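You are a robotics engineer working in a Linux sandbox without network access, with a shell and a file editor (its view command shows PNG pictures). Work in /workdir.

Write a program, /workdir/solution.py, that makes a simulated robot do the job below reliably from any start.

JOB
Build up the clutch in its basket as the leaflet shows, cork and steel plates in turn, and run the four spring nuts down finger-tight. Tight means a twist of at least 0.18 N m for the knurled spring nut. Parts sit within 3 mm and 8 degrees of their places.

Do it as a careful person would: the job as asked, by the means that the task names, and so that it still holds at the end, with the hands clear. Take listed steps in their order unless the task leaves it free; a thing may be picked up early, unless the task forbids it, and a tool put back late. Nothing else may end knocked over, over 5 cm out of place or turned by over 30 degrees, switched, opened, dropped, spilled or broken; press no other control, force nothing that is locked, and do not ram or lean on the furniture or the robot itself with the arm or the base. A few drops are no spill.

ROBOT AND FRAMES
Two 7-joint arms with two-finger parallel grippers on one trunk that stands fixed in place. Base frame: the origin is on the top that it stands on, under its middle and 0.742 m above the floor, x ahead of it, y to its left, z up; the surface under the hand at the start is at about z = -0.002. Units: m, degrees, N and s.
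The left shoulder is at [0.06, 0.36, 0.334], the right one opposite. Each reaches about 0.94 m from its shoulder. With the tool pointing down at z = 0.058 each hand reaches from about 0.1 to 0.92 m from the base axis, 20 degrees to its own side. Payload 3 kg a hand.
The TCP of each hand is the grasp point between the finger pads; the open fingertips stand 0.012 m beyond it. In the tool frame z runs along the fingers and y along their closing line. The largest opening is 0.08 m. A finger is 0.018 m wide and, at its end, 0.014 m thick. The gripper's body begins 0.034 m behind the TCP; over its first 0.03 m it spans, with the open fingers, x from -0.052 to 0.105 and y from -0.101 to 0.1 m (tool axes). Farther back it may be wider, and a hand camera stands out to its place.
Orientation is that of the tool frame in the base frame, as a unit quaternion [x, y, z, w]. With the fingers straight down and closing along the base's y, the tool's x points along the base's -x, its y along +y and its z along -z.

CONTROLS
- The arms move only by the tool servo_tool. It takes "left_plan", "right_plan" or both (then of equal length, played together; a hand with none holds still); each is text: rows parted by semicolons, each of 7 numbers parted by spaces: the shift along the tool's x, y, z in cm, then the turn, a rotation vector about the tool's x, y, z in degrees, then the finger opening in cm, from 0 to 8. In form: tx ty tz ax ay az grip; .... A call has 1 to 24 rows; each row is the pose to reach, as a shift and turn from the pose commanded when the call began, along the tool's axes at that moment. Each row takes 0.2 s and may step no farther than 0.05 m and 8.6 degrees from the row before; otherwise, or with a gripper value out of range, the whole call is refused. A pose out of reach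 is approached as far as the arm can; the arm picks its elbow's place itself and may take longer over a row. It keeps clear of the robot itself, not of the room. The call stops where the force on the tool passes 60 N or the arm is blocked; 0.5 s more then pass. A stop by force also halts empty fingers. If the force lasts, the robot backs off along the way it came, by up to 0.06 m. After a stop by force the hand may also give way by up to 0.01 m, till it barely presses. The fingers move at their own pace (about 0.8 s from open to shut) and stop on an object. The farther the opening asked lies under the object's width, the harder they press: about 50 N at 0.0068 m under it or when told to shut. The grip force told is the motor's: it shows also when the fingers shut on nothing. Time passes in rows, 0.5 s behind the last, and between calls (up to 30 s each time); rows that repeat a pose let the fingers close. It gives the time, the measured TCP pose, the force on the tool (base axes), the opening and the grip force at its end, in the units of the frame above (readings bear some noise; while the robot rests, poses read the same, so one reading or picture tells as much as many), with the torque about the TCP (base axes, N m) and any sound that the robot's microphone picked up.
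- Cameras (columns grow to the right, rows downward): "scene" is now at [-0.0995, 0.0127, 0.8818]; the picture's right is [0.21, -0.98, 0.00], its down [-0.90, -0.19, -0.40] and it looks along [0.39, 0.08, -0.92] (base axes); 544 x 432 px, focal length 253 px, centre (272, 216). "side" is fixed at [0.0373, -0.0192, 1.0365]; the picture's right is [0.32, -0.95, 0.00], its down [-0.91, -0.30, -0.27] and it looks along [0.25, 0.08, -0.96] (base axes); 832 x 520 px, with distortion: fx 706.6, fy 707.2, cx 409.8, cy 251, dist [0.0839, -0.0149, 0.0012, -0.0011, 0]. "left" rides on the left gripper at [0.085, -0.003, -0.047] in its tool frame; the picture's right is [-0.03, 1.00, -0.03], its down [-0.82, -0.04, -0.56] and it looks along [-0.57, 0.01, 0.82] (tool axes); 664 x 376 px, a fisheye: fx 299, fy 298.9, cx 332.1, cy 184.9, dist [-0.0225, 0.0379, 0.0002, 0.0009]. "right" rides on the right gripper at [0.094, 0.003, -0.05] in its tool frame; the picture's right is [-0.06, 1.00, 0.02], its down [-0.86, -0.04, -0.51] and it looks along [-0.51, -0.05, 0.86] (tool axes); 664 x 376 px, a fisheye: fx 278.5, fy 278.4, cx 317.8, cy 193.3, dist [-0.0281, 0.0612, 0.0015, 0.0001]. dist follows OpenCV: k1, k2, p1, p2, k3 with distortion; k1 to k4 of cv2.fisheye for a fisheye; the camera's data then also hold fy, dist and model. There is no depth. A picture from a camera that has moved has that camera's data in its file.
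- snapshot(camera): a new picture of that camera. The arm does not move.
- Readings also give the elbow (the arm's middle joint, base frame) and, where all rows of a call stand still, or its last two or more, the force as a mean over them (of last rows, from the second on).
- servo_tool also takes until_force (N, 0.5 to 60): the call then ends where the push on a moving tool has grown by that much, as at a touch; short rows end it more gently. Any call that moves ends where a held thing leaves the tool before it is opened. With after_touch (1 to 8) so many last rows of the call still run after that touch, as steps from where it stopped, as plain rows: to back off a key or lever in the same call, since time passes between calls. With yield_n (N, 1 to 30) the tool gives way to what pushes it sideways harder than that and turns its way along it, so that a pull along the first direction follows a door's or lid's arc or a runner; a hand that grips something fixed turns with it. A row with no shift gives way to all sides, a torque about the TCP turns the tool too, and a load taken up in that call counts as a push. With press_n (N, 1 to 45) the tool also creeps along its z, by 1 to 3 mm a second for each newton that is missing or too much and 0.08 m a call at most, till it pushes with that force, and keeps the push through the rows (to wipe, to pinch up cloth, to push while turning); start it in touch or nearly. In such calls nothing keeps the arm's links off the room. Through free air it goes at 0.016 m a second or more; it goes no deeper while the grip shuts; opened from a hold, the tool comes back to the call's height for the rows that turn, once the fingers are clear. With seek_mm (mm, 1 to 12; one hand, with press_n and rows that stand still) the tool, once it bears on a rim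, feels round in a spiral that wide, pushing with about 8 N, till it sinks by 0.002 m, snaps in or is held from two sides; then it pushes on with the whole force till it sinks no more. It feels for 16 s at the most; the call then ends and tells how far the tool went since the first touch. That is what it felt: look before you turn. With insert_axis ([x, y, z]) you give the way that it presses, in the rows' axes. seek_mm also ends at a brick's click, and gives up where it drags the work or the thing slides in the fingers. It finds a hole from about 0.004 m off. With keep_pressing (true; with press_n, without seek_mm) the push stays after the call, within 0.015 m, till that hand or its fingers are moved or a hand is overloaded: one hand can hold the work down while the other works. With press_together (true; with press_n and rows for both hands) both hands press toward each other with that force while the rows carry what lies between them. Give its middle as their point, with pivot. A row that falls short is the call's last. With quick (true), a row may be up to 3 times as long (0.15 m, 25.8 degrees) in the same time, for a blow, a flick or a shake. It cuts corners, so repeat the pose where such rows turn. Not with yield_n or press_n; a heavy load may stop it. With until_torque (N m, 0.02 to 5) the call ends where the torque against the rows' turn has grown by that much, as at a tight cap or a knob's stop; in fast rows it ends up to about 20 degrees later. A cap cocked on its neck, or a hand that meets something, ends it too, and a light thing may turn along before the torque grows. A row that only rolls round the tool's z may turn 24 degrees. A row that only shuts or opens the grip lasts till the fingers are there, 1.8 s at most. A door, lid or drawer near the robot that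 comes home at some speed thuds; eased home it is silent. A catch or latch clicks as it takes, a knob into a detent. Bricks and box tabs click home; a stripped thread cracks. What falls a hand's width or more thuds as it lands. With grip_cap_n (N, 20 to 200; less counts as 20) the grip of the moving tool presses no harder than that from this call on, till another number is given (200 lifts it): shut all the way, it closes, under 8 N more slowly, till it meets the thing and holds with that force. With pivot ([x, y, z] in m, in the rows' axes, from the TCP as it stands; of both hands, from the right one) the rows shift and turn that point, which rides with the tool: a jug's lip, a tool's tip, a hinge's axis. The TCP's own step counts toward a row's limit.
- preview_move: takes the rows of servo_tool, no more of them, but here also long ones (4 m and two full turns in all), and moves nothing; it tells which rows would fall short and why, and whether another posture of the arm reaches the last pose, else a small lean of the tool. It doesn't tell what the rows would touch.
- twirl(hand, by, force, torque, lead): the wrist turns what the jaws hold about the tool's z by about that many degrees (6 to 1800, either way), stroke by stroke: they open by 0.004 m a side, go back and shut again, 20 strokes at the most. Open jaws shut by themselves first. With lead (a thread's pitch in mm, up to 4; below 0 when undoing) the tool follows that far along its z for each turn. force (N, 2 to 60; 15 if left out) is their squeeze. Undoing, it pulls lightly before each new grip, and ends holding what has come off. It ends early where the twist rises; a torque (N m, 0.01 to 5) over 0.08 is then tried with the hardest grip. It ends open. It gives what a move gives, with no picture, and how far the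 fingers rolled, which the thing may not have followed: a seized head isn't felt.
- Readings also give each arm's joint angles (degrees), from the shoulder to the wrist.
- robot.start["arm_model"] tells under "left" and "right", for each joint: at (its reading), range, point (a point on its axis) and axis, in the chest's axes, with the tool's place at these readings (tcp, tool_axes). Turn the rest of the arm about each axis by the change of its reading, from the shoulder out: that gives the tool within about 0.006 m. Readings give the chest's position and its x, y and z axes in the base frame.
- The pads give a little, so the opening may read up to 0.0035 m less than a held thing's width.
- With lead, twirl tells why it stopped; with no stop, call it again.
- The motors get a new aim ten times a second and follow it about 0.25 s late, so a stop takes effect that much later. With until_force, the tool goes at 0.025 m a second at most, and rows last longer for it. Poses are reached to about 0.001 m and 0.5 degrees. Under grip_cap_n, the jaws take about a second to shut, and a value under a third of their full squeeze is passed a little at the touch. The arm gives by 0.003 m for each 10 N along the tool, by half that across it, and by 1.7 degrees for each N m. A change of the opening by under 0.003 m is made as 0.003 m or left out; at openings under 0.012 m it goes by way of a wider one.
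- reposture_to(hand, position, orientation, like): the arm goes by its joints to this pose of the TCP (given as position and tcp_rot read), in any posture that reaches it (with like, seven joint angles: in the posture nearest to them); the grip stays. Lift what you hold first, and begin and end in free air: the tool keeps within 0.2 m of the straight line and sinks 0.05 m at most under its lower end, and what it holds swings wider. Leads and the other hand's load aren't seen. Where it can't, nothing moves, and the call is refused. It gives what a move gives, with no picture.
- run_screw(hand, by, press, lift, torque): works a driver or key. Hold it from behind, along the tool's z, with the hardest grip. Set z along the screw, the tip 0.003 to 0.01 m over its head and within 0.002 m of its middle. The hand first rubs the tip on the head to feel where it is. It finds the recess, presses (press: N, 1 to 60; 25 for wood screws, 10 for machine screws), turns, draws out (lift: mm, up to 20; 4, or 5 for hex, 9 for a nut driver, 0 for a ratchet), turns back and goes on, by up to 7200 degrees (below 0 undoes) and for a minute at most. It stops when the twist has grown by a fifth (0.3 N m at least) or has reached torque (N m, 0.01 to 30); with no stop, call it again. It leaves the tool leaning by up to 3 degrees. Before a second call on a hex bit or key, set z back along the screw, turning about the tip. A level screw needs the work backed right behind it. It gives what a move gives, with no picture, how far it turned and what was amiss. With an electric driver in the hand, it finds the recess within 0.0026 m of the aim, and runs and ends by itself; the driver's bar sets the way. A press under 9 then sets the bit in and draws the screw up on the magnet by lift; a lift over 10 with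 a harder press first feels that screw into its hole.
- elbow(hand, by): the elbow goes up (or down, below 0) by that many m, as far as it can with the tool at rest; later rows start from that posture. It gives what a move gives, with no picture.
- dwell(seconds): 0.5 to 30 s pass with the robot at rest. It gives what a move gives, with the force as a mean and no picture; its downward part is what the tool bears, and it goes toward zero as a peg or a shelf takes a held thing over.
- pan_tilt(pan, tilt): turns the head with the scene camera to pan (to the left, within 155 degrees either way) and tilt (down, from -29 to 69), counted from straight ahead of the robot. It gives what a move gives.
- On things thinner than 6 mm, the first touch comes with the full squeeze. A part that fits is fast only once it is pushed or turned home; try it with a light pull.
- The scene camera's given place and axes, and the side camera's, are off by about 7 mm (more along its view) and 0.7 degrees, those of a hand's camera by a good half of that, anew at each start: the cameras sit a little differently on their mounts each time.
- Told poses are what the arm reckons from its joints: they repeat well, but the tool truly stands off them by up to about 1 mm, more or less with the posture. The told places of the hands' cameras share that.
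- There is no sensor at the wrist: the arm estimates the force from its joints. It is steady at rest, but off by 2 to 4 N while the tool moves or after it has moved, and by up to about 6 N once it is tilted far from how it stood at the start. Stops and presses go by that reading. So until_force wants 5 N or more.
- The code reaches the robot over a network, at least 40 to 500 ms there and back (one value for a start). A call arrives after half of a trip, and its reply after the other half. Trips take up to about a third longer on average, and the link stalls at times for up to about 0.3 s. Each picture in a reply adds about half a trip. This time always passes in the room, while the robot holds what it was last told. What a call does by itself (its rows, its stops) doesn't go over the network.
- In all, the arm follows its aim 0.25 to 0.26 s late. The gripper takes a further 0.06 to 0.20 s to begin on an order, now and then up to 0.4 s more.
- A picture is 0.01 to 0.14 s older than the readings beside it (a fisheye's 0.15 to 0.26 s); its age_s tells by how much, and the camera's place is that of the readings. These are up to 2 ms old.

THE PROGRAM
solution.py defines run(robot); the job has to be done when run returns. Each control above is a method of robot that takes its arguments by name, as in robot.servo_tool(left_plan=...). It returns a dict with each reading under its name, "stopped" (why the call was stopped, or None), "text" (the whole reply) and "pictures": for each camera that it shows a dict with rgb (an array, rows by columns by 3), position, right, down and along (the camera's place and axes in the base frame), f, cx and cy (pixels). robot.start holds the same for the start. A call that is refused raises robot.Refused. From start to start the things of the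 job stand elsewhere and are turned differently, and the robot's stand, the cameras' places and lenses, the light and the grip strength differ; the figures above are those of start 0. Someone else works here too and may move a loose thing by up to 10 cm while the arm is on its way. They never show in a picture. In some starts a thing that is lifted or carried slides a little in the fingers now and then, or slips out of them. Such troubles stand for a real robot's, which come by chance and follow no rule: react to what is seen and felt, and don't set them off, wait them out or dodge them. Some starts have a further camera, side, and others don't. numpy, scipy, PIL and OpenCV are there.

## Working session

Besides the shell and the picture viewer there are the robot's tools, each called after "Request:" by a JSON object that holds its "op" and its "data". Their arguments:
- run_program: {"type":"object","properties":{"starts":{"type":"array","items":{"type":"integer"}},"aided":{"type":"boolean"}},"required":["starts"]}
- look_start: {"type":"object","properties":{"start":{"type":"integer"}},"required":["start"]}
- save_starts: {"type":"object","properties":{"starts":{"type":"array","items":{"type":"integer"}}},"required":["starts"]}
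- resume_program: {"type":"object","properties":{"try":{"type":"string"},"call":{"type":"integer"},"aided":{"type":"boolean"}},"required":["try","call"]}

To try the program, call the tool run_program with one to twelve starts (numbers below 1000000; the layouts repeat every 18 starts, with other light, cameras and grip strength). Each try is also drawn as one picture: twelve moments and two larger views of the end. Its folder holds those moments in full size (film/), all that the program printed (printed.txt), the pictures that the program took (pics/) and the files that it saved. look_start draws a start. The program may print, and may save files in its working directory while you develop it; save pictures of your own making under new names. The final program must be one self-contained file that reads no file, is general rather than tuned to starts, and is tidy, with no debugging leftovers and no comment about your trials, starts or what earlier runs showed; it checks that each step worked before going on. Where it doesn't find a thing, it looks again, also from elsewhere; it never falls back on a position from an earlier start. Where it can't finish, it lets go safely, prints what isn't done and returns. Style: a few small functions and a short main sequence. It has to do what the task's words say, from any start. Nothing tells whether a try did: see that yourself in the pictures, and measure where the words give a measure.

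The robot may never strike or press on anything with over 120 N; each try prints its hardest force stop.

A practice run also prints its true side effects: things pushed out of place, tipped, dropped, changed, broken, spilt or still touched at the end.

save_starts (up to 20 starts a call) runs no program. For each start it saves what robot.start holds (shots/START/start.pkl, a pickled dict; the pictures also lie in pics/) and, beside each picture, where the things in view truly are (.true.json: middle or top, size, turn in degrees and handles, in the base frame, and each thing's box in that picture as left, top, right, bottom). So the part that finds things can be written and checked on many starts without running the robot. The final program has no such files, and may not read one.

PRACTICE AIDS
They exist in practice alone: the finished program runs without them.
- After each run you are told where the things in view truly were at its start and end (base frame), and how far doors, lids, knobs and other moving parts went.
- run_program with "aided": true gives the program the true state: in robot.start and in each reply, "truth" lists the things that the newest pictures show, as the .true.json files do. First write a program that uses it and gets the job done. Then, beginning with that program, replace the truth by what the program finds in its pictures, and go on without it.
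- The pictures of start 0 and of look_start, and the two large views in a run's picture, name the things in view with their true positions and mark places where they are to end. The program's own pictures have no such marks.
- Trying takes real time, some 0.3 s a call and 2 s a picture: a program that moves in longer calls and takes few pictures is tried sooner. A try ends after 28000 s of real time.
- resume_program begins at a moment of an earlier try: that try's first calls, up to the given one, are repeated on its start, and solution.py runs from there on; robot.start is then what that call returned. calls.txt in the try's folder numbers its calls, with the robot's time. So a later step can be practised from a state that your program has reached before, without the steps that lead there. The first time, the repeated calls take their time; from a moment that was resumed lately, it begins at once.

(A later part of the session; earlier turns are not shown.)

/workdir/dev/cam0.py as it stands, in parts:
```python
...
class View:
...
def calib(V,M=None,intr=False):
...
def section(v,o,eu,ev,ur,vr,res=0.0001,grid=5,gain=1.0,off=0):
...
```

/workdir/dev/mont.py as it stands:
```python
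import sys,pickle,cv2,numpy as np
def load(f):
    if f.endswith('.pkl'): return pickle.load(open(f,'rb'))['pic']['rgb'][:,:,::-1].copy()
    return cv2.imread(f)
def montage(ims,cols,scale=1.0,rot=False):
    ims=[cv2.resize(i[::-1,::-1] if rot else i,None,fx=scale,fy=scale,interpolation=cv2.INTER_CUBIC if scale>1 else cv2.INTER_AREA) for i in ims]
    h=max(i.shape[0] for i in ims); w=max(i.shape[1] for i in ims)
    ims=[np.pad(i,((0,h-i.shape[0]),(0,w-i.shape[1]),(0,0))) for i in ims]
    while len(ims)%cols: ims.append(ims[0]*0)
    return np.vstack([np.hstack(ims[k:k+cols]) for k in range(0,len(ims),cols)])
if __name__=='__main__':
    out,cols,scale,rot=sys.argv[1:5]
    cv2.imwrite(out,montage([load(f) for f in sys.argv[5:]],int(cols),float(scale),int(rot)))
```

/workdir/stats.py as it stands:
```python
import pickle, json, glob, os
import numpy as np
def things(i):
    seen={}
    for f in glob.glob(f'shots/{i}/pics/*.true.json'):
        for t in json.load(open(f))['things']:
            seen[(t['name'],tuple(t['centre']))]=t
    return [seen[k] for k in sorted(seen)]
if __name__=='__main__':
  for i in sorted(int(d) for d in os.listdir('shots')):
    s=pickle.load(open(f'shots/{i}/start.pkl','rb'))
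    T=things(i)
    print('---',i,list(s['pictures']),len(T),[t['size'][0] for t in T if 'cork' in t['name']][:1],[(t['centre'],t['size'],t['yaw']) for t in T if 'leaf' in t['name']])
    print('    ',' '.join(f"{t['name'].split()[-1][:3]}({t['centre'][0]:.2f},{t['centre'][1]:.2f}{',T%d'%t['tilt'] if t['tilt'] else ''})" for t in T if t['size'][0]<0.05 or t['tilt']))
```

View /workdir/v/a.png

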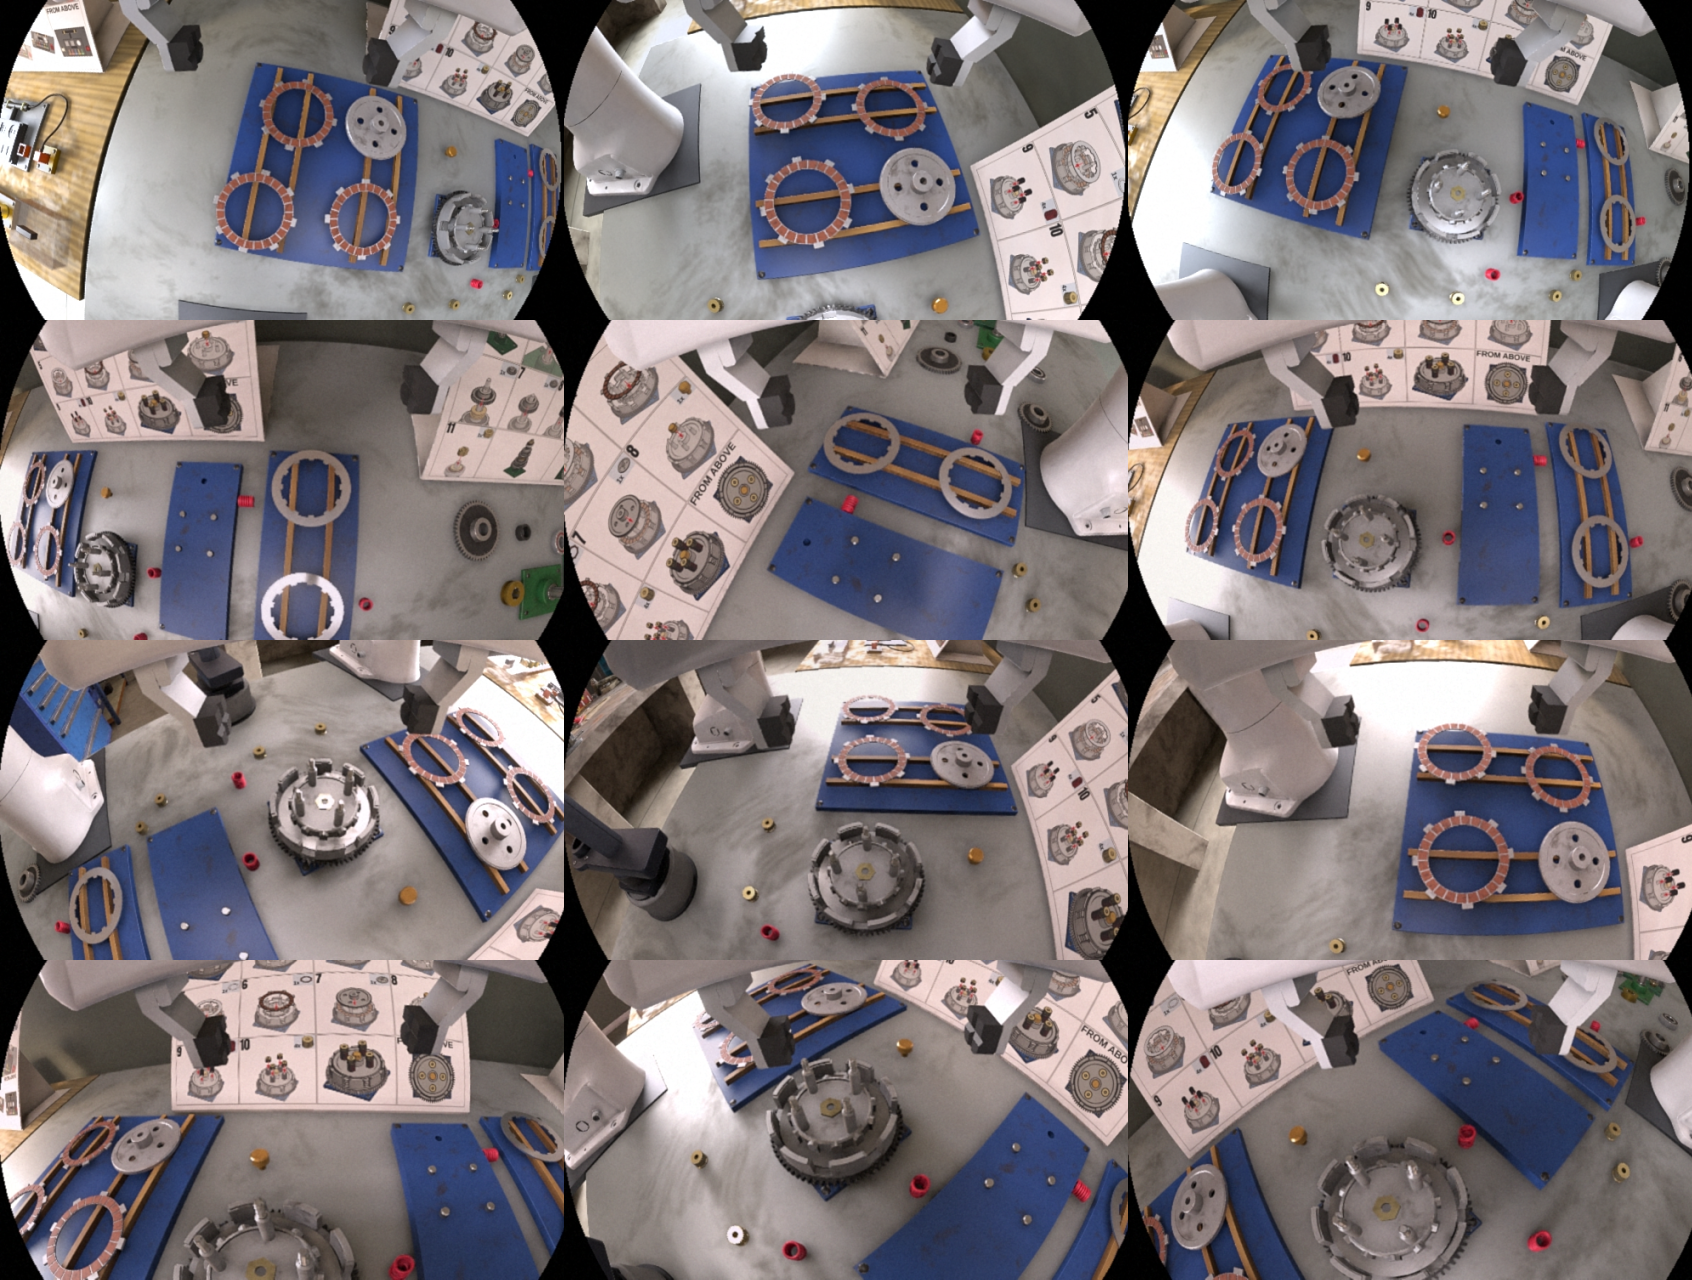

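Request:
{"op": "run_program", "data": {"starts": [19,21,23,24,26,28,29,30,32,33,35,37]}}

```text
start 19: the program ran to its end; ended at 90 s after 43 calls; force stops 0; side effects: none; picture: runs/008_start19/film.png
truly, at the start (base frame, m): cork-lined plate middle [0.242, 0.199, 0.019], turned -83.0 degrees; toothed steel plate middle [0.275, -0.298, 0.018], turned -84.0 degrees; cork-lined plate middle [0.243, 0.337, 0.019], turned -96.0 degrees; toothed steel plate middle [0.429, -0.289, 0.018], turned -94.0 degrees; cork-lined plate middle [0.368, 0.335, 0.019], turned -87.0 degrees; pressure plate middle [0.385, 0.188, 0.026], turned -78.0 degrees; brass thrust button middle [0.438, -0.045, 0.009], turned 11.0 degrees; clutch spring middle [0.342, 0.043, 0.009], turned 75.0 degrees; clutch spring middle [0.396, 0.112, 0.009], turned -18.0 degrees; clutch spring middle [0.294, -0.146, 0.024], turned -11.0 degrees; knurled spring nut middle [0.419, -0.019, 0.004], turned 53.0 degrees; knurled spring nut middle [0.331, -0.071, 0.004], turned -32.0 degrees; knurled spring nut middle [0.514, -0.233, 0.004], turned 133.0 degrees; knurled spring nut middle [0.22, -0.074, 0.004], turned 179.0 degrees; clutch pack leaflet middle [0.579, 0.094, 0.122], turned -87.0 degrees; large gear middle [0.413, -0.516, 0.008], turned -91.0 degrees
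truly, at the end (base frame, m): cork-lined plate middle [0.242, 0.199, 0.019], turned -83.0 degrees; toothed steel plate middle [0.275, -0.298, 0.018], turned -84.0 degrees; cork-lined plate middle [0.243, 0.337, 0.019], turned -96.0 degrees; toothed steel plate middle [0.429, -0.289, 0.018], turned -94.0 degrees; cork-lined plate middle [0.368, 0.335, 0.019], turned -87.0 degrees; pressure plate middle [0.385, 0.188, 0.026], turned -78.0 degrees; brass thrust button middle [0.438, -0.045, 0.009], turned 11.0 degrees; clutch spring middle [0.342, 0.043, 0.009], turned 75.0 degrees; clutch spring middle [0.396, 0.112, 0.009], turned -18.0 degrees; clutch spring middle [0.294, -0.146, 0.024], turned -11.0 degrees; clutch spring middle [0.154, -0.119, 0.009], turned 170.0 degrees; knurled spring nut middle [0.419, -0.019, 0.004], turned 53.0 degrees; knurled spring nut middle [0.331, -0.071, 0.004], turned -32.0 degrees; knurled spring nut middle [0.514, -0.233, 0.004], turned 133.0 degrees; knurled spring nut middle [0.22, -0.074, 0.004], turned 179.0 degrees; clutch pack leaflet middle [0.579, 0.094, 0.122], turned -87.0 degrees

start 21: the program ran to its end; ended at 86 s after 43 calls; force stops 0; side effects: none; picture: runs/008_start21/film.png
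truly, at the start (base frame, m): cork-lined plate middle [0.267, 0.243, 0.018], turned -79.0 degrees; toothed steel plate middle [0.28, -0.246, 0.017], turned -86.0 degrees; cork-lined plate middle [0.25, 0.388, 0.018], turned -79.0 degrees; toothed steel plate middle [0.438, -0.234, 0.017], turned -79.0 degrees; cork-lined plate middle [0.387, 0.389, 0.018], turned -86.0 degrees; pressure plate middle [0.422, 0.232, 0.025], turned -76.0 degrees; brass thrust button middle [0.418, -0.017, 0.008], turned -113.0 degrees; clutch spring middle [0.283, -0.11, 0.024], turned 62.0 degrees; clutch spring middle [0.202, -0.172, 0.008], turned -70.0 degrees; clutch spring middle [0.394, 0.099, 0.008], turned -134.0 degrees; clutch spring middle [0.525, -0.228, 0.008], turned 40.0 degrees; knurled spring nut middle [0.21, -0.003, 0.003], turned -122.0 degrees; knurled spring nut middle [0.466, -0.1, 0.019], turned -23.0 degrees; knurled spring nut middle [0.485, -0.31, 0.003], turned -115.0 degrees; knurled spring nut middle [0.346, 0.034, 0.003], turned -63.0 degrees; clutch pack leaflet middle [0.61, 0.054, 0.134], turned -87.0 degrees
truly, at the end (base frame, m): cork-lined plate middle [0.267, 0.243, 0.018], turned -79.0 degrees; toothed steel plate middle [0.28, -0.246, 0.017], turned -86.0 degrees; cork-lined plate middle [0.25, 0.388, 0.018], turned -79.0 degrees; toothed steel plate middle [0.438, -0.234, 0.017], turned -79.0 degrees; cork-lined plate middle [0.387, 0.389, 0.018], turned -86.0 degrees; pressure plate middle [0.422, 0.232, 0.025], turned -76.0 degrees; brass thrust button middle [0.418, -0.017, 0.008], turned -113.0 degrees; clutch spring middle [0.283, -0.11, 0.024], turned 62.0 degrees; clutch spring middle [0.202, -0.172, 0.008], turned -70.0 degrees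; clutch spring middle [0.394, 0.099, 0.008], turned -134.0 degrees; clutch spring middle [0.525, -0.228, 0.008], turned 40.0 degrees; knurled spring nut middle [0.21, -0.003, 0.003], turned -122.0 degrees; knurled spring nut middle [0.466, -0.1, 0.019], turned -23.0 degrees; knurled spring nut middle [0.485, -0.31, 0.003], turned -115.0 degrees; knurled spring nut middle [0.346, 0.034, 0.003], turned -63.0 degrees; clutch pack leaflet middle [0.61, 0.054, 0.134], turned -87.0 degrees

start 23: the program ran to its end; ended at 95 s after 44 calls; force stops 0; side effects: none; picture: runs/008_start23/film.png
truly, at the start (base frame, m): cork-lined plate middle [0.257, 0.152, 0.018], turned -89.0 degrees; toothed steel plate middle [0.314, -0.328, 0.017], turned -87.0 degrees; cork-lined plate middle [0.262, 0.286, 0.018], turned -92.0 degrees; toothed steel plate middle [0.439, -0.317, 0.017], turned -87.0 degrees; cork-lined plate middle [0.381, 0.281, 0.018], turned -87.0 degrees; pressure plate middle [0.402, 0.138, 0.025], turned -82.0 degrees; brass thrust button middle [0.224, -0.212, 0.007], turned -150.0 degrees; clutch spring middle [0.53, -0.256, 0.007], turned 115.0 degrees; clutch spring middle [0.533, -0.358, 0.007], turned 154.0 degrees; clutch spring middle [0.434, -0.077, 0.007], turned -149.0 degrees; clutch spring middle [0.471, -0.129, 0.022], turned 46.0 degrees; knurled spring nut middle [0.246, 0.039, 0.003], turned -95.0 degrees; knurled spring nut middle [0.368, 0.046, 0.003], turned 93.0 degrees; knurled spring nut middle [0.44, 0.018, 0.003], turned 119.0 degrees; knurled spring nut middle [0.376, -0.003, 0.003], turned -42.0 degrees; clutch pack leaflet middle [0.619, 0.004, 0.128], turned -86.0 degrees
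truly, at the end (base frame, m): cork-lined plate middle [0.257, 0.152, 0.018], turned -89.0 degrees; toothed steel plate middle [0.314, -0.328, 0.017], turned -87.0 degrees; cork-lined plate middle [0.262, 0.286, 0.018], turned -92.0 degrees; toothed steel plate middle [0.439, -0.317, 0.017], turned -87.0 degrees; cork-lined plate middle [0.381, 0.281, 0.018], turned -87.0 degrees; pressure plate middle [0.402, 0.138, 0.025], turned -82.0 degrees; brass thrust button middle [0.224, -0.212, 0.007], turned -150.0 degrees; clutch spring middle [0.53, -0.256, 0.007], turned 115.0 degrees; clutch spring middle [0.533, -0.358, 0.007], turned 154.0 degrees; clutch spring middle [0.434, -0.077, 0.007], turned -149.0 degrees; clutch spring middle [0.471, -0.129, 0.022], turned 46.0 degrees; knurled spring nut middle [0.246, 0.039, 0.003], turned -95.0 degrees; knurled spring nut middle [0.368, 0.046, 0.003], turned 93.0 degrees; knurled spring nut middle [0.44, 0.018, 0.003], turned 119.0 degrees; knurled spring nut middle [0.376, -0.003, 0.003], turned -42.0 degrees; clutch pack leaflet middle [0.619, 0.004, 0.128], turned -86.0 degrees

start 24: the program ran to its end; ended at 91 s after 43 calls; force stops 0; side effects: none; picture: runs/008_start24/film.png
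truly, at the start (base frame, m): cork-lined plate middle [0.296, 0.17, 0.014], turned -82.0 degrees; toothed steel plate middle [0.289, -0.314, 0.013], turned -83.0 degrees; cork-lined plate middle [0.308, 0.312, 0.014], turned -90.0 degrees; toothed steel plate middle [0.464, -0.314, 0.013], turned -85.0 degrees; cork-lined plate middle [0.438, 0.304, 0.014], turned -93.0 degrees; pressure plate middle [0.428, 0.165, 0.021], turned -97.0 degrees; brass thrust button middle [0.461, -0.057, 0.004], turned 60.0 degrees; clutch spring middle [0.403, -0.175, 0.02], turned -167.0 degrees; clutch spring middle [0.215, -0.095, 0.004], turned 5.0 degrees; clutch spring middle [0.341, -0.087, 0.004], turned -150.0 degrees; clutch spring middle [0.307, -0.134, 0.02], turned 56.0 degrees; knurled spring nut middle [0.227, 0.021, -0.001], turned 157.0 degrees; knurled spring nut middle [0.462, 0.035, -0.001], turned 94.0 degrees; knurled spring nut middle [0.191, 0.062, -0.001], turned -170.0 degrees; knurled spring nut middle [0.207, -0.152, -0.001], turned 77.0 degrees; clutch pack leaflet middle [0.641, 0.013, 0.134], turned -89.0 degrees
truly, at the end (base frame, m): cork-lined plate middle [0.296, 0.17, 0.014], turned -82.0 degrees; toothed steel plate middle [0.289, -0.314, 0.013], turned -83.0 degrees; cork-lined plate middle [0.308, 0.312, 0.014], turned -90.0 degrees; toothed steel plate middle [0.464, -0.314, 0.013], turned -85.0 degrees; cork-lined plate middle [0.438, 0.304, 0.014], turned -93.0 degrees; pressure plate middle [0.428, 0.165, 0.021], turned -97.0 degrees; brass thrust button middle [0.461, -0.057, 0.004], turned 60.0 degrees; clutch spring middle [0.403, -0.175, 0.02], turned -167.0 degrees; clutch spring middle [0.215, -0.095, 0.004], turned 5.0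 degrees; clutch spring middle [0.341, -0.087, 0.004], turned -150.0 degrees; clutch spring middle [0.307, -0.134, 0.02], turned 56.0 degrees; knurled spring nut middle [0.227, 0.021, -0.001], turned 157.0 degrees; knurled spring nut middle [0.462, 0.035, -0.001], turned 94.0 degrees; knurled spring nut middle [0.191, 0.062, -0.001], turned -170.0 degrees; knurled spring nut middle [0.207, -0.152, -0.001], turned 77.0 degrees; clutch pack leaflet middle [0.641, 0.013, 0.134], turned -89.0 degrees

start 26: the program ran to its end; ended at 85 s after 43 calls; force stops 0; side effects: none; picture: runs/008_start26/film.png
truly, at the start (base frame, m): cork-lined plate middle [0.278, 0.178, 0.018], turned -83.0 degrees; toothed steel plate middle [0.242, -0.292, 0.017], turned -95.0 degrees; cork-lined plate middle [0.307, 0.337, 0.018], turned -97.0 degrees; toothed steel plate middle [0.376, -0.284, 0.017], turned -99.0 degrees; cork-lined plate middle [0.438, 0.316, 0.018], turned -103.0 degrees; pressure plate middle [0.455, 0.167, 0.025], turned -102.0 degrees; brass thrust button middle [0.462, -0.097, 0.008], turned -25.0 degrees; clutch spring middle [0.469, -0.247, 0.008], turned 117.0 degrees; clutch spring middle [0.337, -0.379, 0.008], turned -15.0 degrees; clutch spring middle [0.391, 0.018, 0.008], turned -106.0 degrees; clutch spring middle [0.379, 0.055, 0.008], turned 46.0 degrees; knurled spring nut middle [0.372, -0.059, 0.003], turned -32.0 degrees; knurled spring nut middle [0.318, -0.21, 0.003], turned -110.0 degrees; knurled spring nut middle [0.166, 0.102, 0.003], turned 30.0 degrees; knurled spring nut middle [0.203, 0.023, 0.003], turned -4.0 degrees; clutch pack leaflet middle [0.602, -0.018, 0.12], turned -100.0 degrees
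truly, at the end (base frame, m): cork-lined plate middle [0.278, 0.178, 0.018], turned -83.0 degrees; toothed steel plate middle [0.242, -0.292, 0.017], turned -95.0 degrees; cork-lined plate middle [0.307, 0.337, 0.018], turned -97.0 degrees; toothed steel plate middle [0.376, -0.284, 0.017], turned -99.0 degrees; cork-lined plate middle [0.438, 0.316, 0.018], turned -103.0 degrees; pressure plate middle [0.455, 0.167, 0.025], turned -102.0 degrees; brass thrust button middle [0.462, -0.097, 0.008], turned -25.0 degrees; clutch spring middle [0.469, -0.247, 0.008], turned 117.0 degrees; clutch spring middle [0.337, -0.379, 0.008], turned -15.0 degrees; clutch spring middle [0.391, 0.018, 0.008], turned -106.0 degrees; clutch spring middle [0.379, 0.055, 0.008], turned 46.0 degrees; knurled spring nut middle [0.372, -0.059, 0.003], turned -32.0 degrees; knurled spring nut middle [0.318, -0.21, 0.003], turned -110.0 degrees; knurled spring nut middle [0.166, 0.102, 0.003], turned 30.0 degrees; knurled spring nut middle [0.203, 0.023, 0.003], turned -4.0 degrees; clutch pack leaflet middle [0.602, -0.018, 0.12], turned -100.0 degrees

start 28: the program ran to its end; ended at 89 s after 44 calls; force stops 0; side effects: none; picture: runs/008_start28/film.png
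truly, at the start (base frame, m): cork-lined plate middle [0.256, 0.254, 0.012], turned -100.0 degrees; toothed steel plate middle [0.3, -0.236, 0.011], turned -85.0 degrees; cork-lined plate middle [0.238, 0.393, 0.012], turned -82.0 degrees; toothed steel plate middle [0.431, -0.229, 0.011], turned -100.0 degrees; cork-lined plate middle [0.394, 0.412, 0.012], turned -81.0 degrees; pressure plate middle [0.425, 0.254, 0.019], turned -77.0 degrees; brass thrust button middle [0.22, -0.172, 0.002], turned -25.0 degrees; clutch spring middle [0.455, 0.123, 0.002], turned 142.0 degrees; clutch spring middle [0.159, 0.057, 0.002], turned -138.0 degrees; clutch spring middle [0.334, -0.333, 0.002], turned 50.0 degrees; clutch spring middle [0.347, -0.07, 0.018], turned 107.0 degrees; knurled spring nut middle [0.155, 0.231, -0.003], turned 82.0 degrees; knurled spring nut middle [0.192, -0.084, -0.003], turned -177.0 degrees; knurled spring nut middle [0.373, 0.039, -0.003], turned -98.0 degrees; knurled spring nut middle [0.302, 0.001, -0.003], turned 76.0 degrees; clutch pack leaflet middle [0.609, 0.103, 0.122], turned -85.0 degrees
truly, at the end (base frame, m): cork-lined plate middle [0.256, 0.254, 0.012], turned -100.0 degrees; toothed steel plate middle [0.3, -0.236, 0.011], turned -85.0 degrees; cork-lined plate middle [0.238, 0.393, 0.012], turned -82.0 degrees; toothed steel plate middle [0.431, -0.229, 0.011], turned -100.0 degrees; cork-lined plate middle [0.394, 0.412, 0.012], turned -81.0 degrees; pressure plate middle [0.425, 0.254, 0.019], turned -77.0 degrees; brass thrust button middle [0.22, -0.172, 0.002], turned -25.0 degrees; clutch spring middle [0.455, 0.123, 0.002], turned 142.0 degrees; clutch spring middle [0.159, 0.057, 0.002], turned -138.0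 degrees; clutch spring middle [0.334, -0.333, 0.002], turned 50.0 degrees; clutch spring middle [0.347, -0.07, 0.018], turned 107.0 degrees; knurled spring nut middle [0.155, 0.231, -0.003], turned 82.0 degrees; knurled spring nut middle [0.192, -0.084, -0.003], turned -177.0 degrees; knurled spring nut middle [0.373, 0.039, -0.003], turned -98.0 degrees; knurled spring nut middle [0.302, 0.001, -0.003], turned 76.0 degrees; clutch pack leaflet middle [0.609, 0.103, 0.122], turned -85.0 degrees

start 29: the program ran to its end; ended at 85 s after 43 calls; force stops 0; side effects: none; picture: runs/008_start29/film.png
truly, at the start (base frame, m): cork-lined plate middle [0.245, 0.264, 0.02], turned -87.0 degrees; toothed steel plate middle [0.276, -0.233, 0.019], turned -92.0 degrees; cork-lined plate middle [0.232, 0.401, 0.02], turned -72.0 degrees; toothed steel plate middle [0.42, -0.23, 0.019], turned -88.0 degrees; cork-lined plate middle [0.386, 0.381, 0.02], turned -77.0 degrees; pressure plate middle [0.382, 0.247, 0.026], turned -79.0 degrees; brass thrust button middle [0.493, -0.205, 0.009], turned -20.0 degrees; clutch spring middle [0.271, -0.114, 0.024], turned 152.0 degrees; clutch spring middle [0.231, 0.003, 0.009], turned 67.0 degrees; clutch spring middle [0.163, -0.001, 0.009], turned -70.0 degrees; clutch spring middle [0.383, 0.164, 0.009], turned -168.0 degrees; knurled spring nut middle [0.272, -0.147, 0.005], turned -74.0 degrees; knurled spring nut middle [0.409, -0.068, 0.019], turned -1.0 degrees; knurled spring nut middle [0.176, -0.1, 0.005], turned 157.0 degrees; knurled spring nut middle [0.351, 0.013, 0.005], turned -84.0 degrees; clutch pack leaflet middle [0.604, 0.105, 0.141], turned -89.0 degrees
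truly, at the end (base frame, m): cork-lined plate middle [0.245, 0.264, 0.02], turned -87.0 degrees; toothed steel plate middle [0.276, -0.233, 0.019], turned -92.0 degrees; cork-lined plate middle [0.232, 0.401, 0.02], turned -72.0 degrees; toothed steel plate middle [0.42, -0.23, 0.019], turned -88.0 degrees; cork-lined plate middle [0.386, 0.381, 0.02], turned -77.0 degrees; pressure plate middle [0.382, 0.247, 0.026], turned -79.0 degrees; brass thrust button middle [0.493, -0.205, 0.009], turned -20.0 degrees; clutch spring middle [0.271, -0.114, 0.024], turned 152.0 degrees; clutch spring middle [0.231, 0.003, 0.009], turned 67.0 degrees; clutch spring middle [0.163, -0.001, 0.009], turned -70.0 degrees; clutch spring middle [0.383, 0.164, 0.009], turned -168.0 degrees; knurled spring nut middle [0.272, -0.147, 0.005], turned -74.0 degrees; knurled spring nut middle [0.409, -0.068, 0.019], turned -1.0 degrees; knurled spring nut middle [0.176, -0.1, 0.005], turned 157.0 degrees; knurled spring nut middle [0.351, 0.013, 0.005], turned -84.0 degrees; clutch pack leaflet middle [0.604, 0.105, 0.141], turned -89.0 degrees

start 30: the program ran to its end; ended at 86 s after 43 calls; force stops 0; side effects: none; picture: runs/008_start30/film.png
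truly, at the start (base frame, m): cork-lined plate middle [0.271, 0.201, 0.019], turned -92.0 degrees; toothed steel plate middle [0.273, -0.274, 0.018], turned -75.0 degrees; cork-lined plate middle [0.312, 0.352, 0.019], turned -103.0 degrees; toothed steel plate middle [0.433, -0.28, 0.018], turned -90.0 degrees; cork-lined plate middle [0.438, 0.347, 0.019], turned -90.0 degrees; pressure plate middle [0.433, 0.199, 0.026], turned -86.0 degrees; brass thrust button middle [0.32, -0.118, 0.025], turned -131.0 degrees; clutch spring middle [0.193, 0.023, 0.009], turned -37.0 degrees; clutch spring middle [0.413, -0.114, 0.025], turned -99.0 degrees; clutch spring middle [0.219, 0.099, 0.006], turned 60.0 degrees; clutch spring middle [0.259, -0.041, 0.009], turned 168.0 degrees; knurled spring nut middle [0.445, -0.047, 0.004], turned -13.0 degrees; knurled spring nut middle [0.433, -0.359, 0.004], turned -113.0 degrees; knurled spring nut middle [0.204, -0.044, 0.004], turned -114.0 degrees; clutch pack leaflet middle [0.614, -0.001, 0.126], turned -90.0 degrees; large gear middle [0.388, -0.461, 0.008], turned -125.0 degrees
truly, at the end (base frame, m): cork-lined plate middle [0.271, 0.201, 0.019], turned -92.0 degrees; toothed steel plate middle [0.273, -0.274, 0.018], turned -75.0 degrees; cork-lined plate middle [0.312, 0.352, 0.019], turned -103.0 degrees; toothed steel plate middle [0.433, -0.28, 0.018], turned -90.0 degrees; cork-lined plate middle [0.438, 0.347, 0.019], turned -90.0 degrees; pressure plate middle [0.433, 0.199, 0.026], turned -86.0 degrees; brass thrust button middle [0.32, -0.118, 0.025], turned -131.0 degrees; clutch spring middle [0.193, 0.023, 0.009], turned -37.0 degrees; clutch spring middle [0.413, -0.114, 0.025], turned -99.0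 degrees; clutch spring middle [0.219, 0.099, 0.006], turned 60.0 degrees; clutch spring middle [0.259, -0.041, 0.009], turned 168.0 degrees; knurled spring nut middle [0.445, -0.047, 0.004], turned -13.0 degrees; knurled spring nut middle [0.282, 0.11, 0.004], turned -9.0 degrees; knurled spring nut middle [0.433, -0.359, 0.004], turned -113.0 degrees; knurled spring nut middle [0.204, -0.044, 0.004], turned -114.0 degrees; clutch pack leaflet middle [0.614, -0.001, 0.126], turned -90.0 degrees

start 32: the program ran to its end; ended at 88 s after 43 calls; force stops 0; side effects: none; picture: runs/008_start32/film.png
truly, at the start (base frame, m): cork-lined plate middle [0.331, 0.3, 0.015], turned -95.0 degrees; toothed steel plate middle [0.294, -0.188, 0.014], turned -105.0 degrees; cork-lined plate middle [0.336, 0.442, 0.015], turned -95.0 degrees; toothed steel plate middle [0.422, -0.195, 0.014], turned -86.0 degrees; cork-lined plate middle [0.478, 0.413, 0.015], turned -81.0 degrees; pressure plate middle [0.478, 0.279, 0.022], turned -100.0 degrees; brass thrust button middle [0.208, 0.201, 0.005], turned 173.0 degrees; clutch spring middle [0.336, -0.055, 0.021], turned 162.0 degrees; clutch spring middle [0.453, 0.045, 0.005], turned 153.0 degrees; clutch spring middle [0.246, -0.26, 0.005], turned -107.0 degrees; clutch spring middle [0.168, -0.035, 0.005], turned -30.0 degrees; knurled spring nut middle [0.414, -0.281, 0.0], turned 174.0 degrees; knurled spring nut middle [0.427, 0.089, 0.0], turned -133.0 degrees; knurled spring nut middle [0.274, 0.066, 0.0], turned 137.0 degrees; knurled spring nut middle [0.515, -0.14, 0.0], turned 120.0 degrees; clutch pack leaflet middle [0.63, 0.105, 0.118], turned -96.0 degrees
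truly, at the end (base frame, m): cork-lined plate middle [0.331, 0.3, 0.015], turned -95.0 degrees; toothed steel plate middle [0.294, -0.188, 0.014], turned -105.0 degrees; cork-lined plate middle [0.336, 0.442, 0.015], turned -95.0 degrees; toothed steel plate middle [0.422, -0.195, 0.014], turned -86.0 degrees; cork-lined plate middle [0.478, 0.413, 0.015], turned -81.0 degrees; pressure plate middle [0.478, 0.279, 0.022], turned -100.0 degrees; brass thrust button middle [0.208, 0.201, 0.005], turned 173.0 degrees; clutch spring middle [0.336, -0.055, 0.021], turned 162.0 degrees; clutch spring middle [0.453, 0.045, 0.005], turned 153.0 degrees; clutch spring middle [0.246, -0.26, 0.005], turned -107.0 degrees; clutch spring middle [0.168, -0.035, 0.005], turned -30.0 degrees; knurled spring nut middle [0.414, -0.281, 0.0], turned 174.0 degrees; knurled spring nut middle [0.427, 0.089, 0.0], turned -133.0 degrees; knurled spring nut middle [0.274, 0.066, 0.0], turned 137.0 degrees; knurled spring nut middle [0.515, -0.14, 0.0], turned 120.0 degrees; large gear middle [0.345, -0.331, 0.004], turned -40.0 degrees

start 33: the program ran to its end; ended at 102 s after 43 calls; force stops 0; side effects: none; picture: runs/008_start33/film.png
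truly, at the start (base frame, m): cork-lined plate middle [0.273, 0.25, 0.016], turned -92.0 degrees; toothed steel plate middle [0.245, -0.231, 0.015], turned -89.0 degrees; cork-lined plate middle [0.282, 0.394, 0.016], turned -90.0 degrees; toothed steel plate middle [0.376, -0.244, 0.015], turned -100.0 degrees; cork-lined plate middle [0.414, 0.391, 0.016], turned -94.0 degrees; pressure plate middle [0.405, 0.243, 0.023], turned -87.0 degrees; brass thrust button middle [0.29, -0.149, 0.006], turned 131.0 degrees; clutch spring middle [0.293, 0.167, 0.003], turned 174.0 degrees; clutch spring middle [0.343, 0.119, 0.006], turned 33.0 degrees; clutch spring middle [0.144, -0.141, 0.006], turned 4.0 degrees; clutch spring middle [0.488, -0.233, 0.006], turned -55.0 degrees; knurled spring nut middle [0.156, 0.188, 0.001], turned 116.0 degrees; knurled spring nut middle [0.16, -0.025, 0.001], turned -37.0 degrees; knurled spring nut middle [0.284, -0.313, 0.001], turned 79.0 degrees; knurled spring nut middle [0.164, 0.06, 0.001], turned 63.0 degrees; clutch pack leaflet middle [0.586, 0.047, 0.126], turned -94.0 degrees
truly, at the end (base frame, m): cork-lined plate middle [0.273, 0.25, 0.016], turned -92.0 degrees; toothed steel plate middle [0.245, -0.231, 0.015], turned -89.0 degrees; cork-lined plate middle [0.282, 0.394, 0.016], turned -90.0 degrees; toothed steel plate middle [0.376, -0.244, 0.015], turned -100.0 degrees; cork-lined plate middle [0.414, 0.391, 0.016], turned -94.0 degrees; pressure plate middle [0.405, 0.243, 0.023], turned -87.0 degrees; brass thrust button middle [0.29, -0.149, 0.006], turned 131.0 degrees; clutch spring middle [0.293, 0.167, 0.003], turned 174.0 degrees; clutch spring middle [0.343, 0.119, 0.006], turned 33.0 degrees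; clutch spring middle [0.144, -0.141, 0.006], turned 4.0 degrees; clutch spring middle [0.488, -0.233, 0.006], turned -55.0 degrees; knurled spring nut middle [0.156, 0.188, 0.001], turned 116.0 degrees; knurled spring nut middle [0.16, -0.025, 0.001], turned -37.0 degrees; knurled spring nut middle [0.284, -0.313, 0.001], turned 79.0 degrees; knurled spring nut middle [0.164, 0.06, 0.001], turned 63.0 degrees; clutch pack leaflet middle [0.586, 0.047, 0.126], turned -94.0 degrees

start 35: the program ran to its end; ended at 88 s after 43 calls; force stops 0; side effects: none; picture: runs/008_start35/film.png
truly, at the start (base frame, m): cork-lined plate middle [0.306, 0.24, 0.014], turned -80.0 degrees; toothed steel plate middle [0.267, -0.265, 0.013], turned -89.0 degrees; cork-lined plate middle [0.297, 0.368, 0.014], turned -94.0 degrees; toothed steel plate middle [0.385, -0.276, 0.013], turned -108.0 degrees; cork-lined plate middle [0.457, 0.354, 0.014], turned -88.0 degrees; pressure plate middle [0.435, 0.209, 0.021], turned -96.0 degrees; brass thrust button middle [0.363, 0.004, 0.004], turned -117.0 degrees; clutch spring middle [0.299, -0.184, 0.001], turned 174.0 degrees; clutch spring middle [0.211, 0.011, 0.004], turned 72.0 degrees; clutch spring middle [0.353, 0.08, 0.004], turned -85.0 degrees; clutch spring middle [0.411, 0.021, 0.004], turned -130.0 degrees; knurled spring nut middle [0.407, -0.356, -0.001], turned -167.0 degrees; knurled spring nut middle [0.179, 0.074, -0.001], turned -28.0 degrees; knurled spring nut middle [0.296, -0.038, -0.001], turned -18.0 degrees; knurled spring nut middle [0.229, -0.357, -0.001], turned 55.0 degrees; clutch pack leaflet middle [0.609, 0.038, 0.13], turned -96.0 degrees
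truly, at the end (base frame, m): cork-lined plate middle [0.306, 0.24, 0.014], turned -80.0 degrees; toothed steel plate middle [0.267, -0.265, 0.013], turned -89.0 degrees; cork-lined plate middle [0.297, 0.368, 0.014], turned -94.0 degrees; toothed steel plate middle [0.385, -0.276, 0.013], turned -108.0 degrees; cork-lined plate middle [0.457, 0.354, 0.014], turned -88.0 degrees; pressure plate middle [0.435, 0.209, 0.021], turned -96.0 degrees; brass thrust button middle [0.363, 0.004, 0.004], turned -117.0 degrees; clutch spring middle [0.299, -0.184, 0.001], turned 174.0 degrees; clutch spring middle [0.211, 0.011, 0.004], turned 72.0 degrees; clutch spring middle [0.353, 0.08, 0.004], turned -85.0 degrees; clutch spring middle [0.411, 0.021, 0.004], turned -130.0 degrees; knurled spring nut middle [0.407, -0.356, -0.001], turned -167.0 degrees; knurled spring nut middle [0.179, 0.074, -0.001], turned -28.0 degrees; knurled spring nut middle [0.296, -0.038, -0.001], turned -18.0 degrees; knurled spring nut middle [0.229, -0.357, -0.001], turned 55.0 degrees; clutch pack leaflet middle [0.609, 0.038, 0.13], turned -96.0 degrees

start 37: the program ran to its end; ended at 89 s after 43 calls; force stops 0; side effects: none; picture: runs/008_start37/film.png
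truly, at the start (base frame, m): cork-lined plate middle [0.242, 0.199, 0.019], turned -83.0 degrees; toothed steel plate middle [0.275, -0.298, 0.018], turned -84.0 degrees; cork-lined plate middle [0.243, 0.337, 0.019], turned -96.0 degrees; toothed steel plate middle [0.429, -0.289, 0.018], turned -94.0 degrees; cork-lined plate middle [0.368, 0.335, 0.019], turned -87.0 degrees; pressure plate middle [0.385, 0.188, 0.026], turned -78.0 degrees; brass thrust button middle [0.434, -0.052, 0.008], turned -1.0 degrees; clutch spring middle [0.342, 0.043, 0.009], turned 75.0 degrees; clutch spring middle [0.396, 0.112, 0.009], turned -18.0 degrees; clutch spring middle [0.294, -0.146, 0.024], turned -11.0 degrees; knurled spring nut middle [0.419, -0.019, 0.004], turned 53.0 degrees; knurled spring nut middle [0.331, -0.071, 0.004], turned -32.0 degrees; knurled spring nut middle [0.514, -0.233, 0.004], turned 133.0 degrees; knurled spring nut middle [0.22, -0.074, 0.004], turned 179.0 degrees; clutch pack leaflet middle [0.579, 0.094, 0.122], turned -87.0 degrees; large gear middle [0.413, -0.516, 0.008], turned -91.0 degrees
truly, at the end (base frame, m): cork-lined plate middle [0.242, 0.199, 0.019], turned -83.0 degrees; toothed steel plate middle [0.275, -0.298, 0.018], turned -84.0 degrees; cork-lined plate middle [0.243, 0.337, 0.019], turned -96.0 degrees; toothed steel plate middle [0.429, -0.289, 0.018], turned -94.0 degrees; cork-lined plate middle [0.368, 0.335, 0.019], turned -87.0 degrees; pressure plate middle [0.385, 0.188, 0.026], turned -78.0 degrees; brass thrust button middle [0.434, -0.052, 0.008], turned -1.0 degrees; clutch spring middle [0.342, 0.043, 0.009], turned 75.0 degrees; clutch spring middle [0.396, 0.112, 0.009], turned -18.0 degrees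; clutch spring middle [0.294, -0.146, 0.024], turned -11.0 degrees; clutch spring middle [0.154, -0.119, 0.009], turned 170.0 degrees; knurled spring nut middle [0.419, -0.019, 0.004], turned 53.0 degrees; knurled spring nut middle [0.331, -0.071, 0.004], turned -32.0 degrees; knurled spring nut middle [0.514, -0.233, 0.004], turned 133.0 degrees; knurled spring nut middle [0.22, -0.074, 0.004], turned 179.0 degrees; clutch pack leaflet middle [0.579, 0.094, 0.122], turned -87.0 degrees
```

```bash
cd /workdir; ls -la --time-style=full-iso runs/008*/survey.pkl | cut -c30-120
```

```text
3573 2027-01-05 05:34:36.071635443 +0000 runs/008_start19/survey.pkl
3573 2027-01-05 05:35:11.003636917 +0000 runs/008_start21/survey.pkl
3573 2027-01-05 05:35:14.151637049 +0000 runs/008_start23/survey.pkl
3573 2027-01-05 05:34:39.235635577 +0000 runs/008_start24/survey.pkl
3573 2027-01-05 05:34:54.247636210 +0000 runs/008_start26/survey.pkl
3573 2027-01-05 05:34:55.711636272 +0000 runs/008_start28/survey.pkl
3573 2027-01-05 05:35:09.903636870 +0000 runs/008_start29/survey.pkl
3573 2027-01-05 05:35:10.275636886 +0000 runs/008_start30/survey.pkl
3573 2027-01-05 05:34:58.099636372 +0000 runs/008_start32/survey.pkl
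3573 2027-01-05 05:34:46.595635887 +0000 runs/008_start33/survey.pkl
3573 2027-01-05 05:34:55.543636265 +0000 runs/008_start35/survey.pkl
3573 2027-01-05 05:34:35.955635438 +0000 runs/008_start37/survey.pkl
```

```bash
cd /workdir
cat > dev/data.py <<'E'
import glob,pickle,re,json,sys
import numpy as np
sys.path.insert(0,'/workdir')
from stats import things
def surveys():
    for f in sorted(glob.glob('/workdir/runs/00[78]_*/survey.pkl')):
        yield int(re.search(r'start(\d+)',f).group(1)), pickle.load(open(f,'rb'))
E
cat > /tmp/a.py <<'E'
import sys; sys.path.insert(0,'dev')
from cam0 import *
from data import *
from mont import montage
np.set_printoptions(precision=2,suppress=True,linewidth=150)
out={}
for n,S in surveys():
  for side,D in S.items():
    V=[View(d['pic']) for d in D]
    x,r=calib(V)
    m=View(D[0]['pic']); m.rgb=np.mean([v.rgb for v in V],0).astype(np.uint8)
    m.p=np.mean([d['R'].T@(v.p-d['p']) for d,v in zip(D,V)],0); m.R=Rot.from_matrix([d['R'].T@v.R for d,v in zip(D,V)]).mean().as_matrix()
    out[n,side]=(x,m,len(r),np.median(abs(r)))
pickle.dump(out,open('/tmp/cal.pkl','wb'))
print([ (o[2],round(o[3],2)) for o in out.values()][:8])
X=np.array([o[0] for o in out.values()]); print(X[:,:3].std(0)*1000,np.degrees(X[:,3:].mean(0)),np.degrees(X[:,3:].std(0)))
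P=np.array([o[1].p for o in out.values()])*1000; print(P.min(0),P.max(0))
ms=[o[1] for o in out.values()]
ims=[section(ms,[.009,0,0],[0,1,0],[0,0,-1],(-75,75),(-20,25),res=.0001,gain=1.3)]+[section(m,[.009,0,0],[0,1,0],[0,0,-1],(-75,75),(-20,5),res=.0001,gain=1.3) for m in ms[2:4]]
cv2.imwrite('v/a.png',np.vstack(ims))
E
time python /tmp/a.py
```

```text
[(4105, np.float64(0.21)), (3838, np.float64(0.24)), (3472, np.float64(0.33)), (3221, np.float64(0.25)), (3806, np.float64(0.24)), (3490, np.float64(0.27)), (3353, np.float64(0.3)), (3138, np.float64(0.27))]
[2.13 2.38 4.74] [-0.14 -0.05 -0.02] [0.21 0.22 0.26]
[ 82.06  -7.98 -60.68] [ 97.56   8.75 -43.69]
real	0m45.098s
user	1m16.336s
sys	0m2.548s
```

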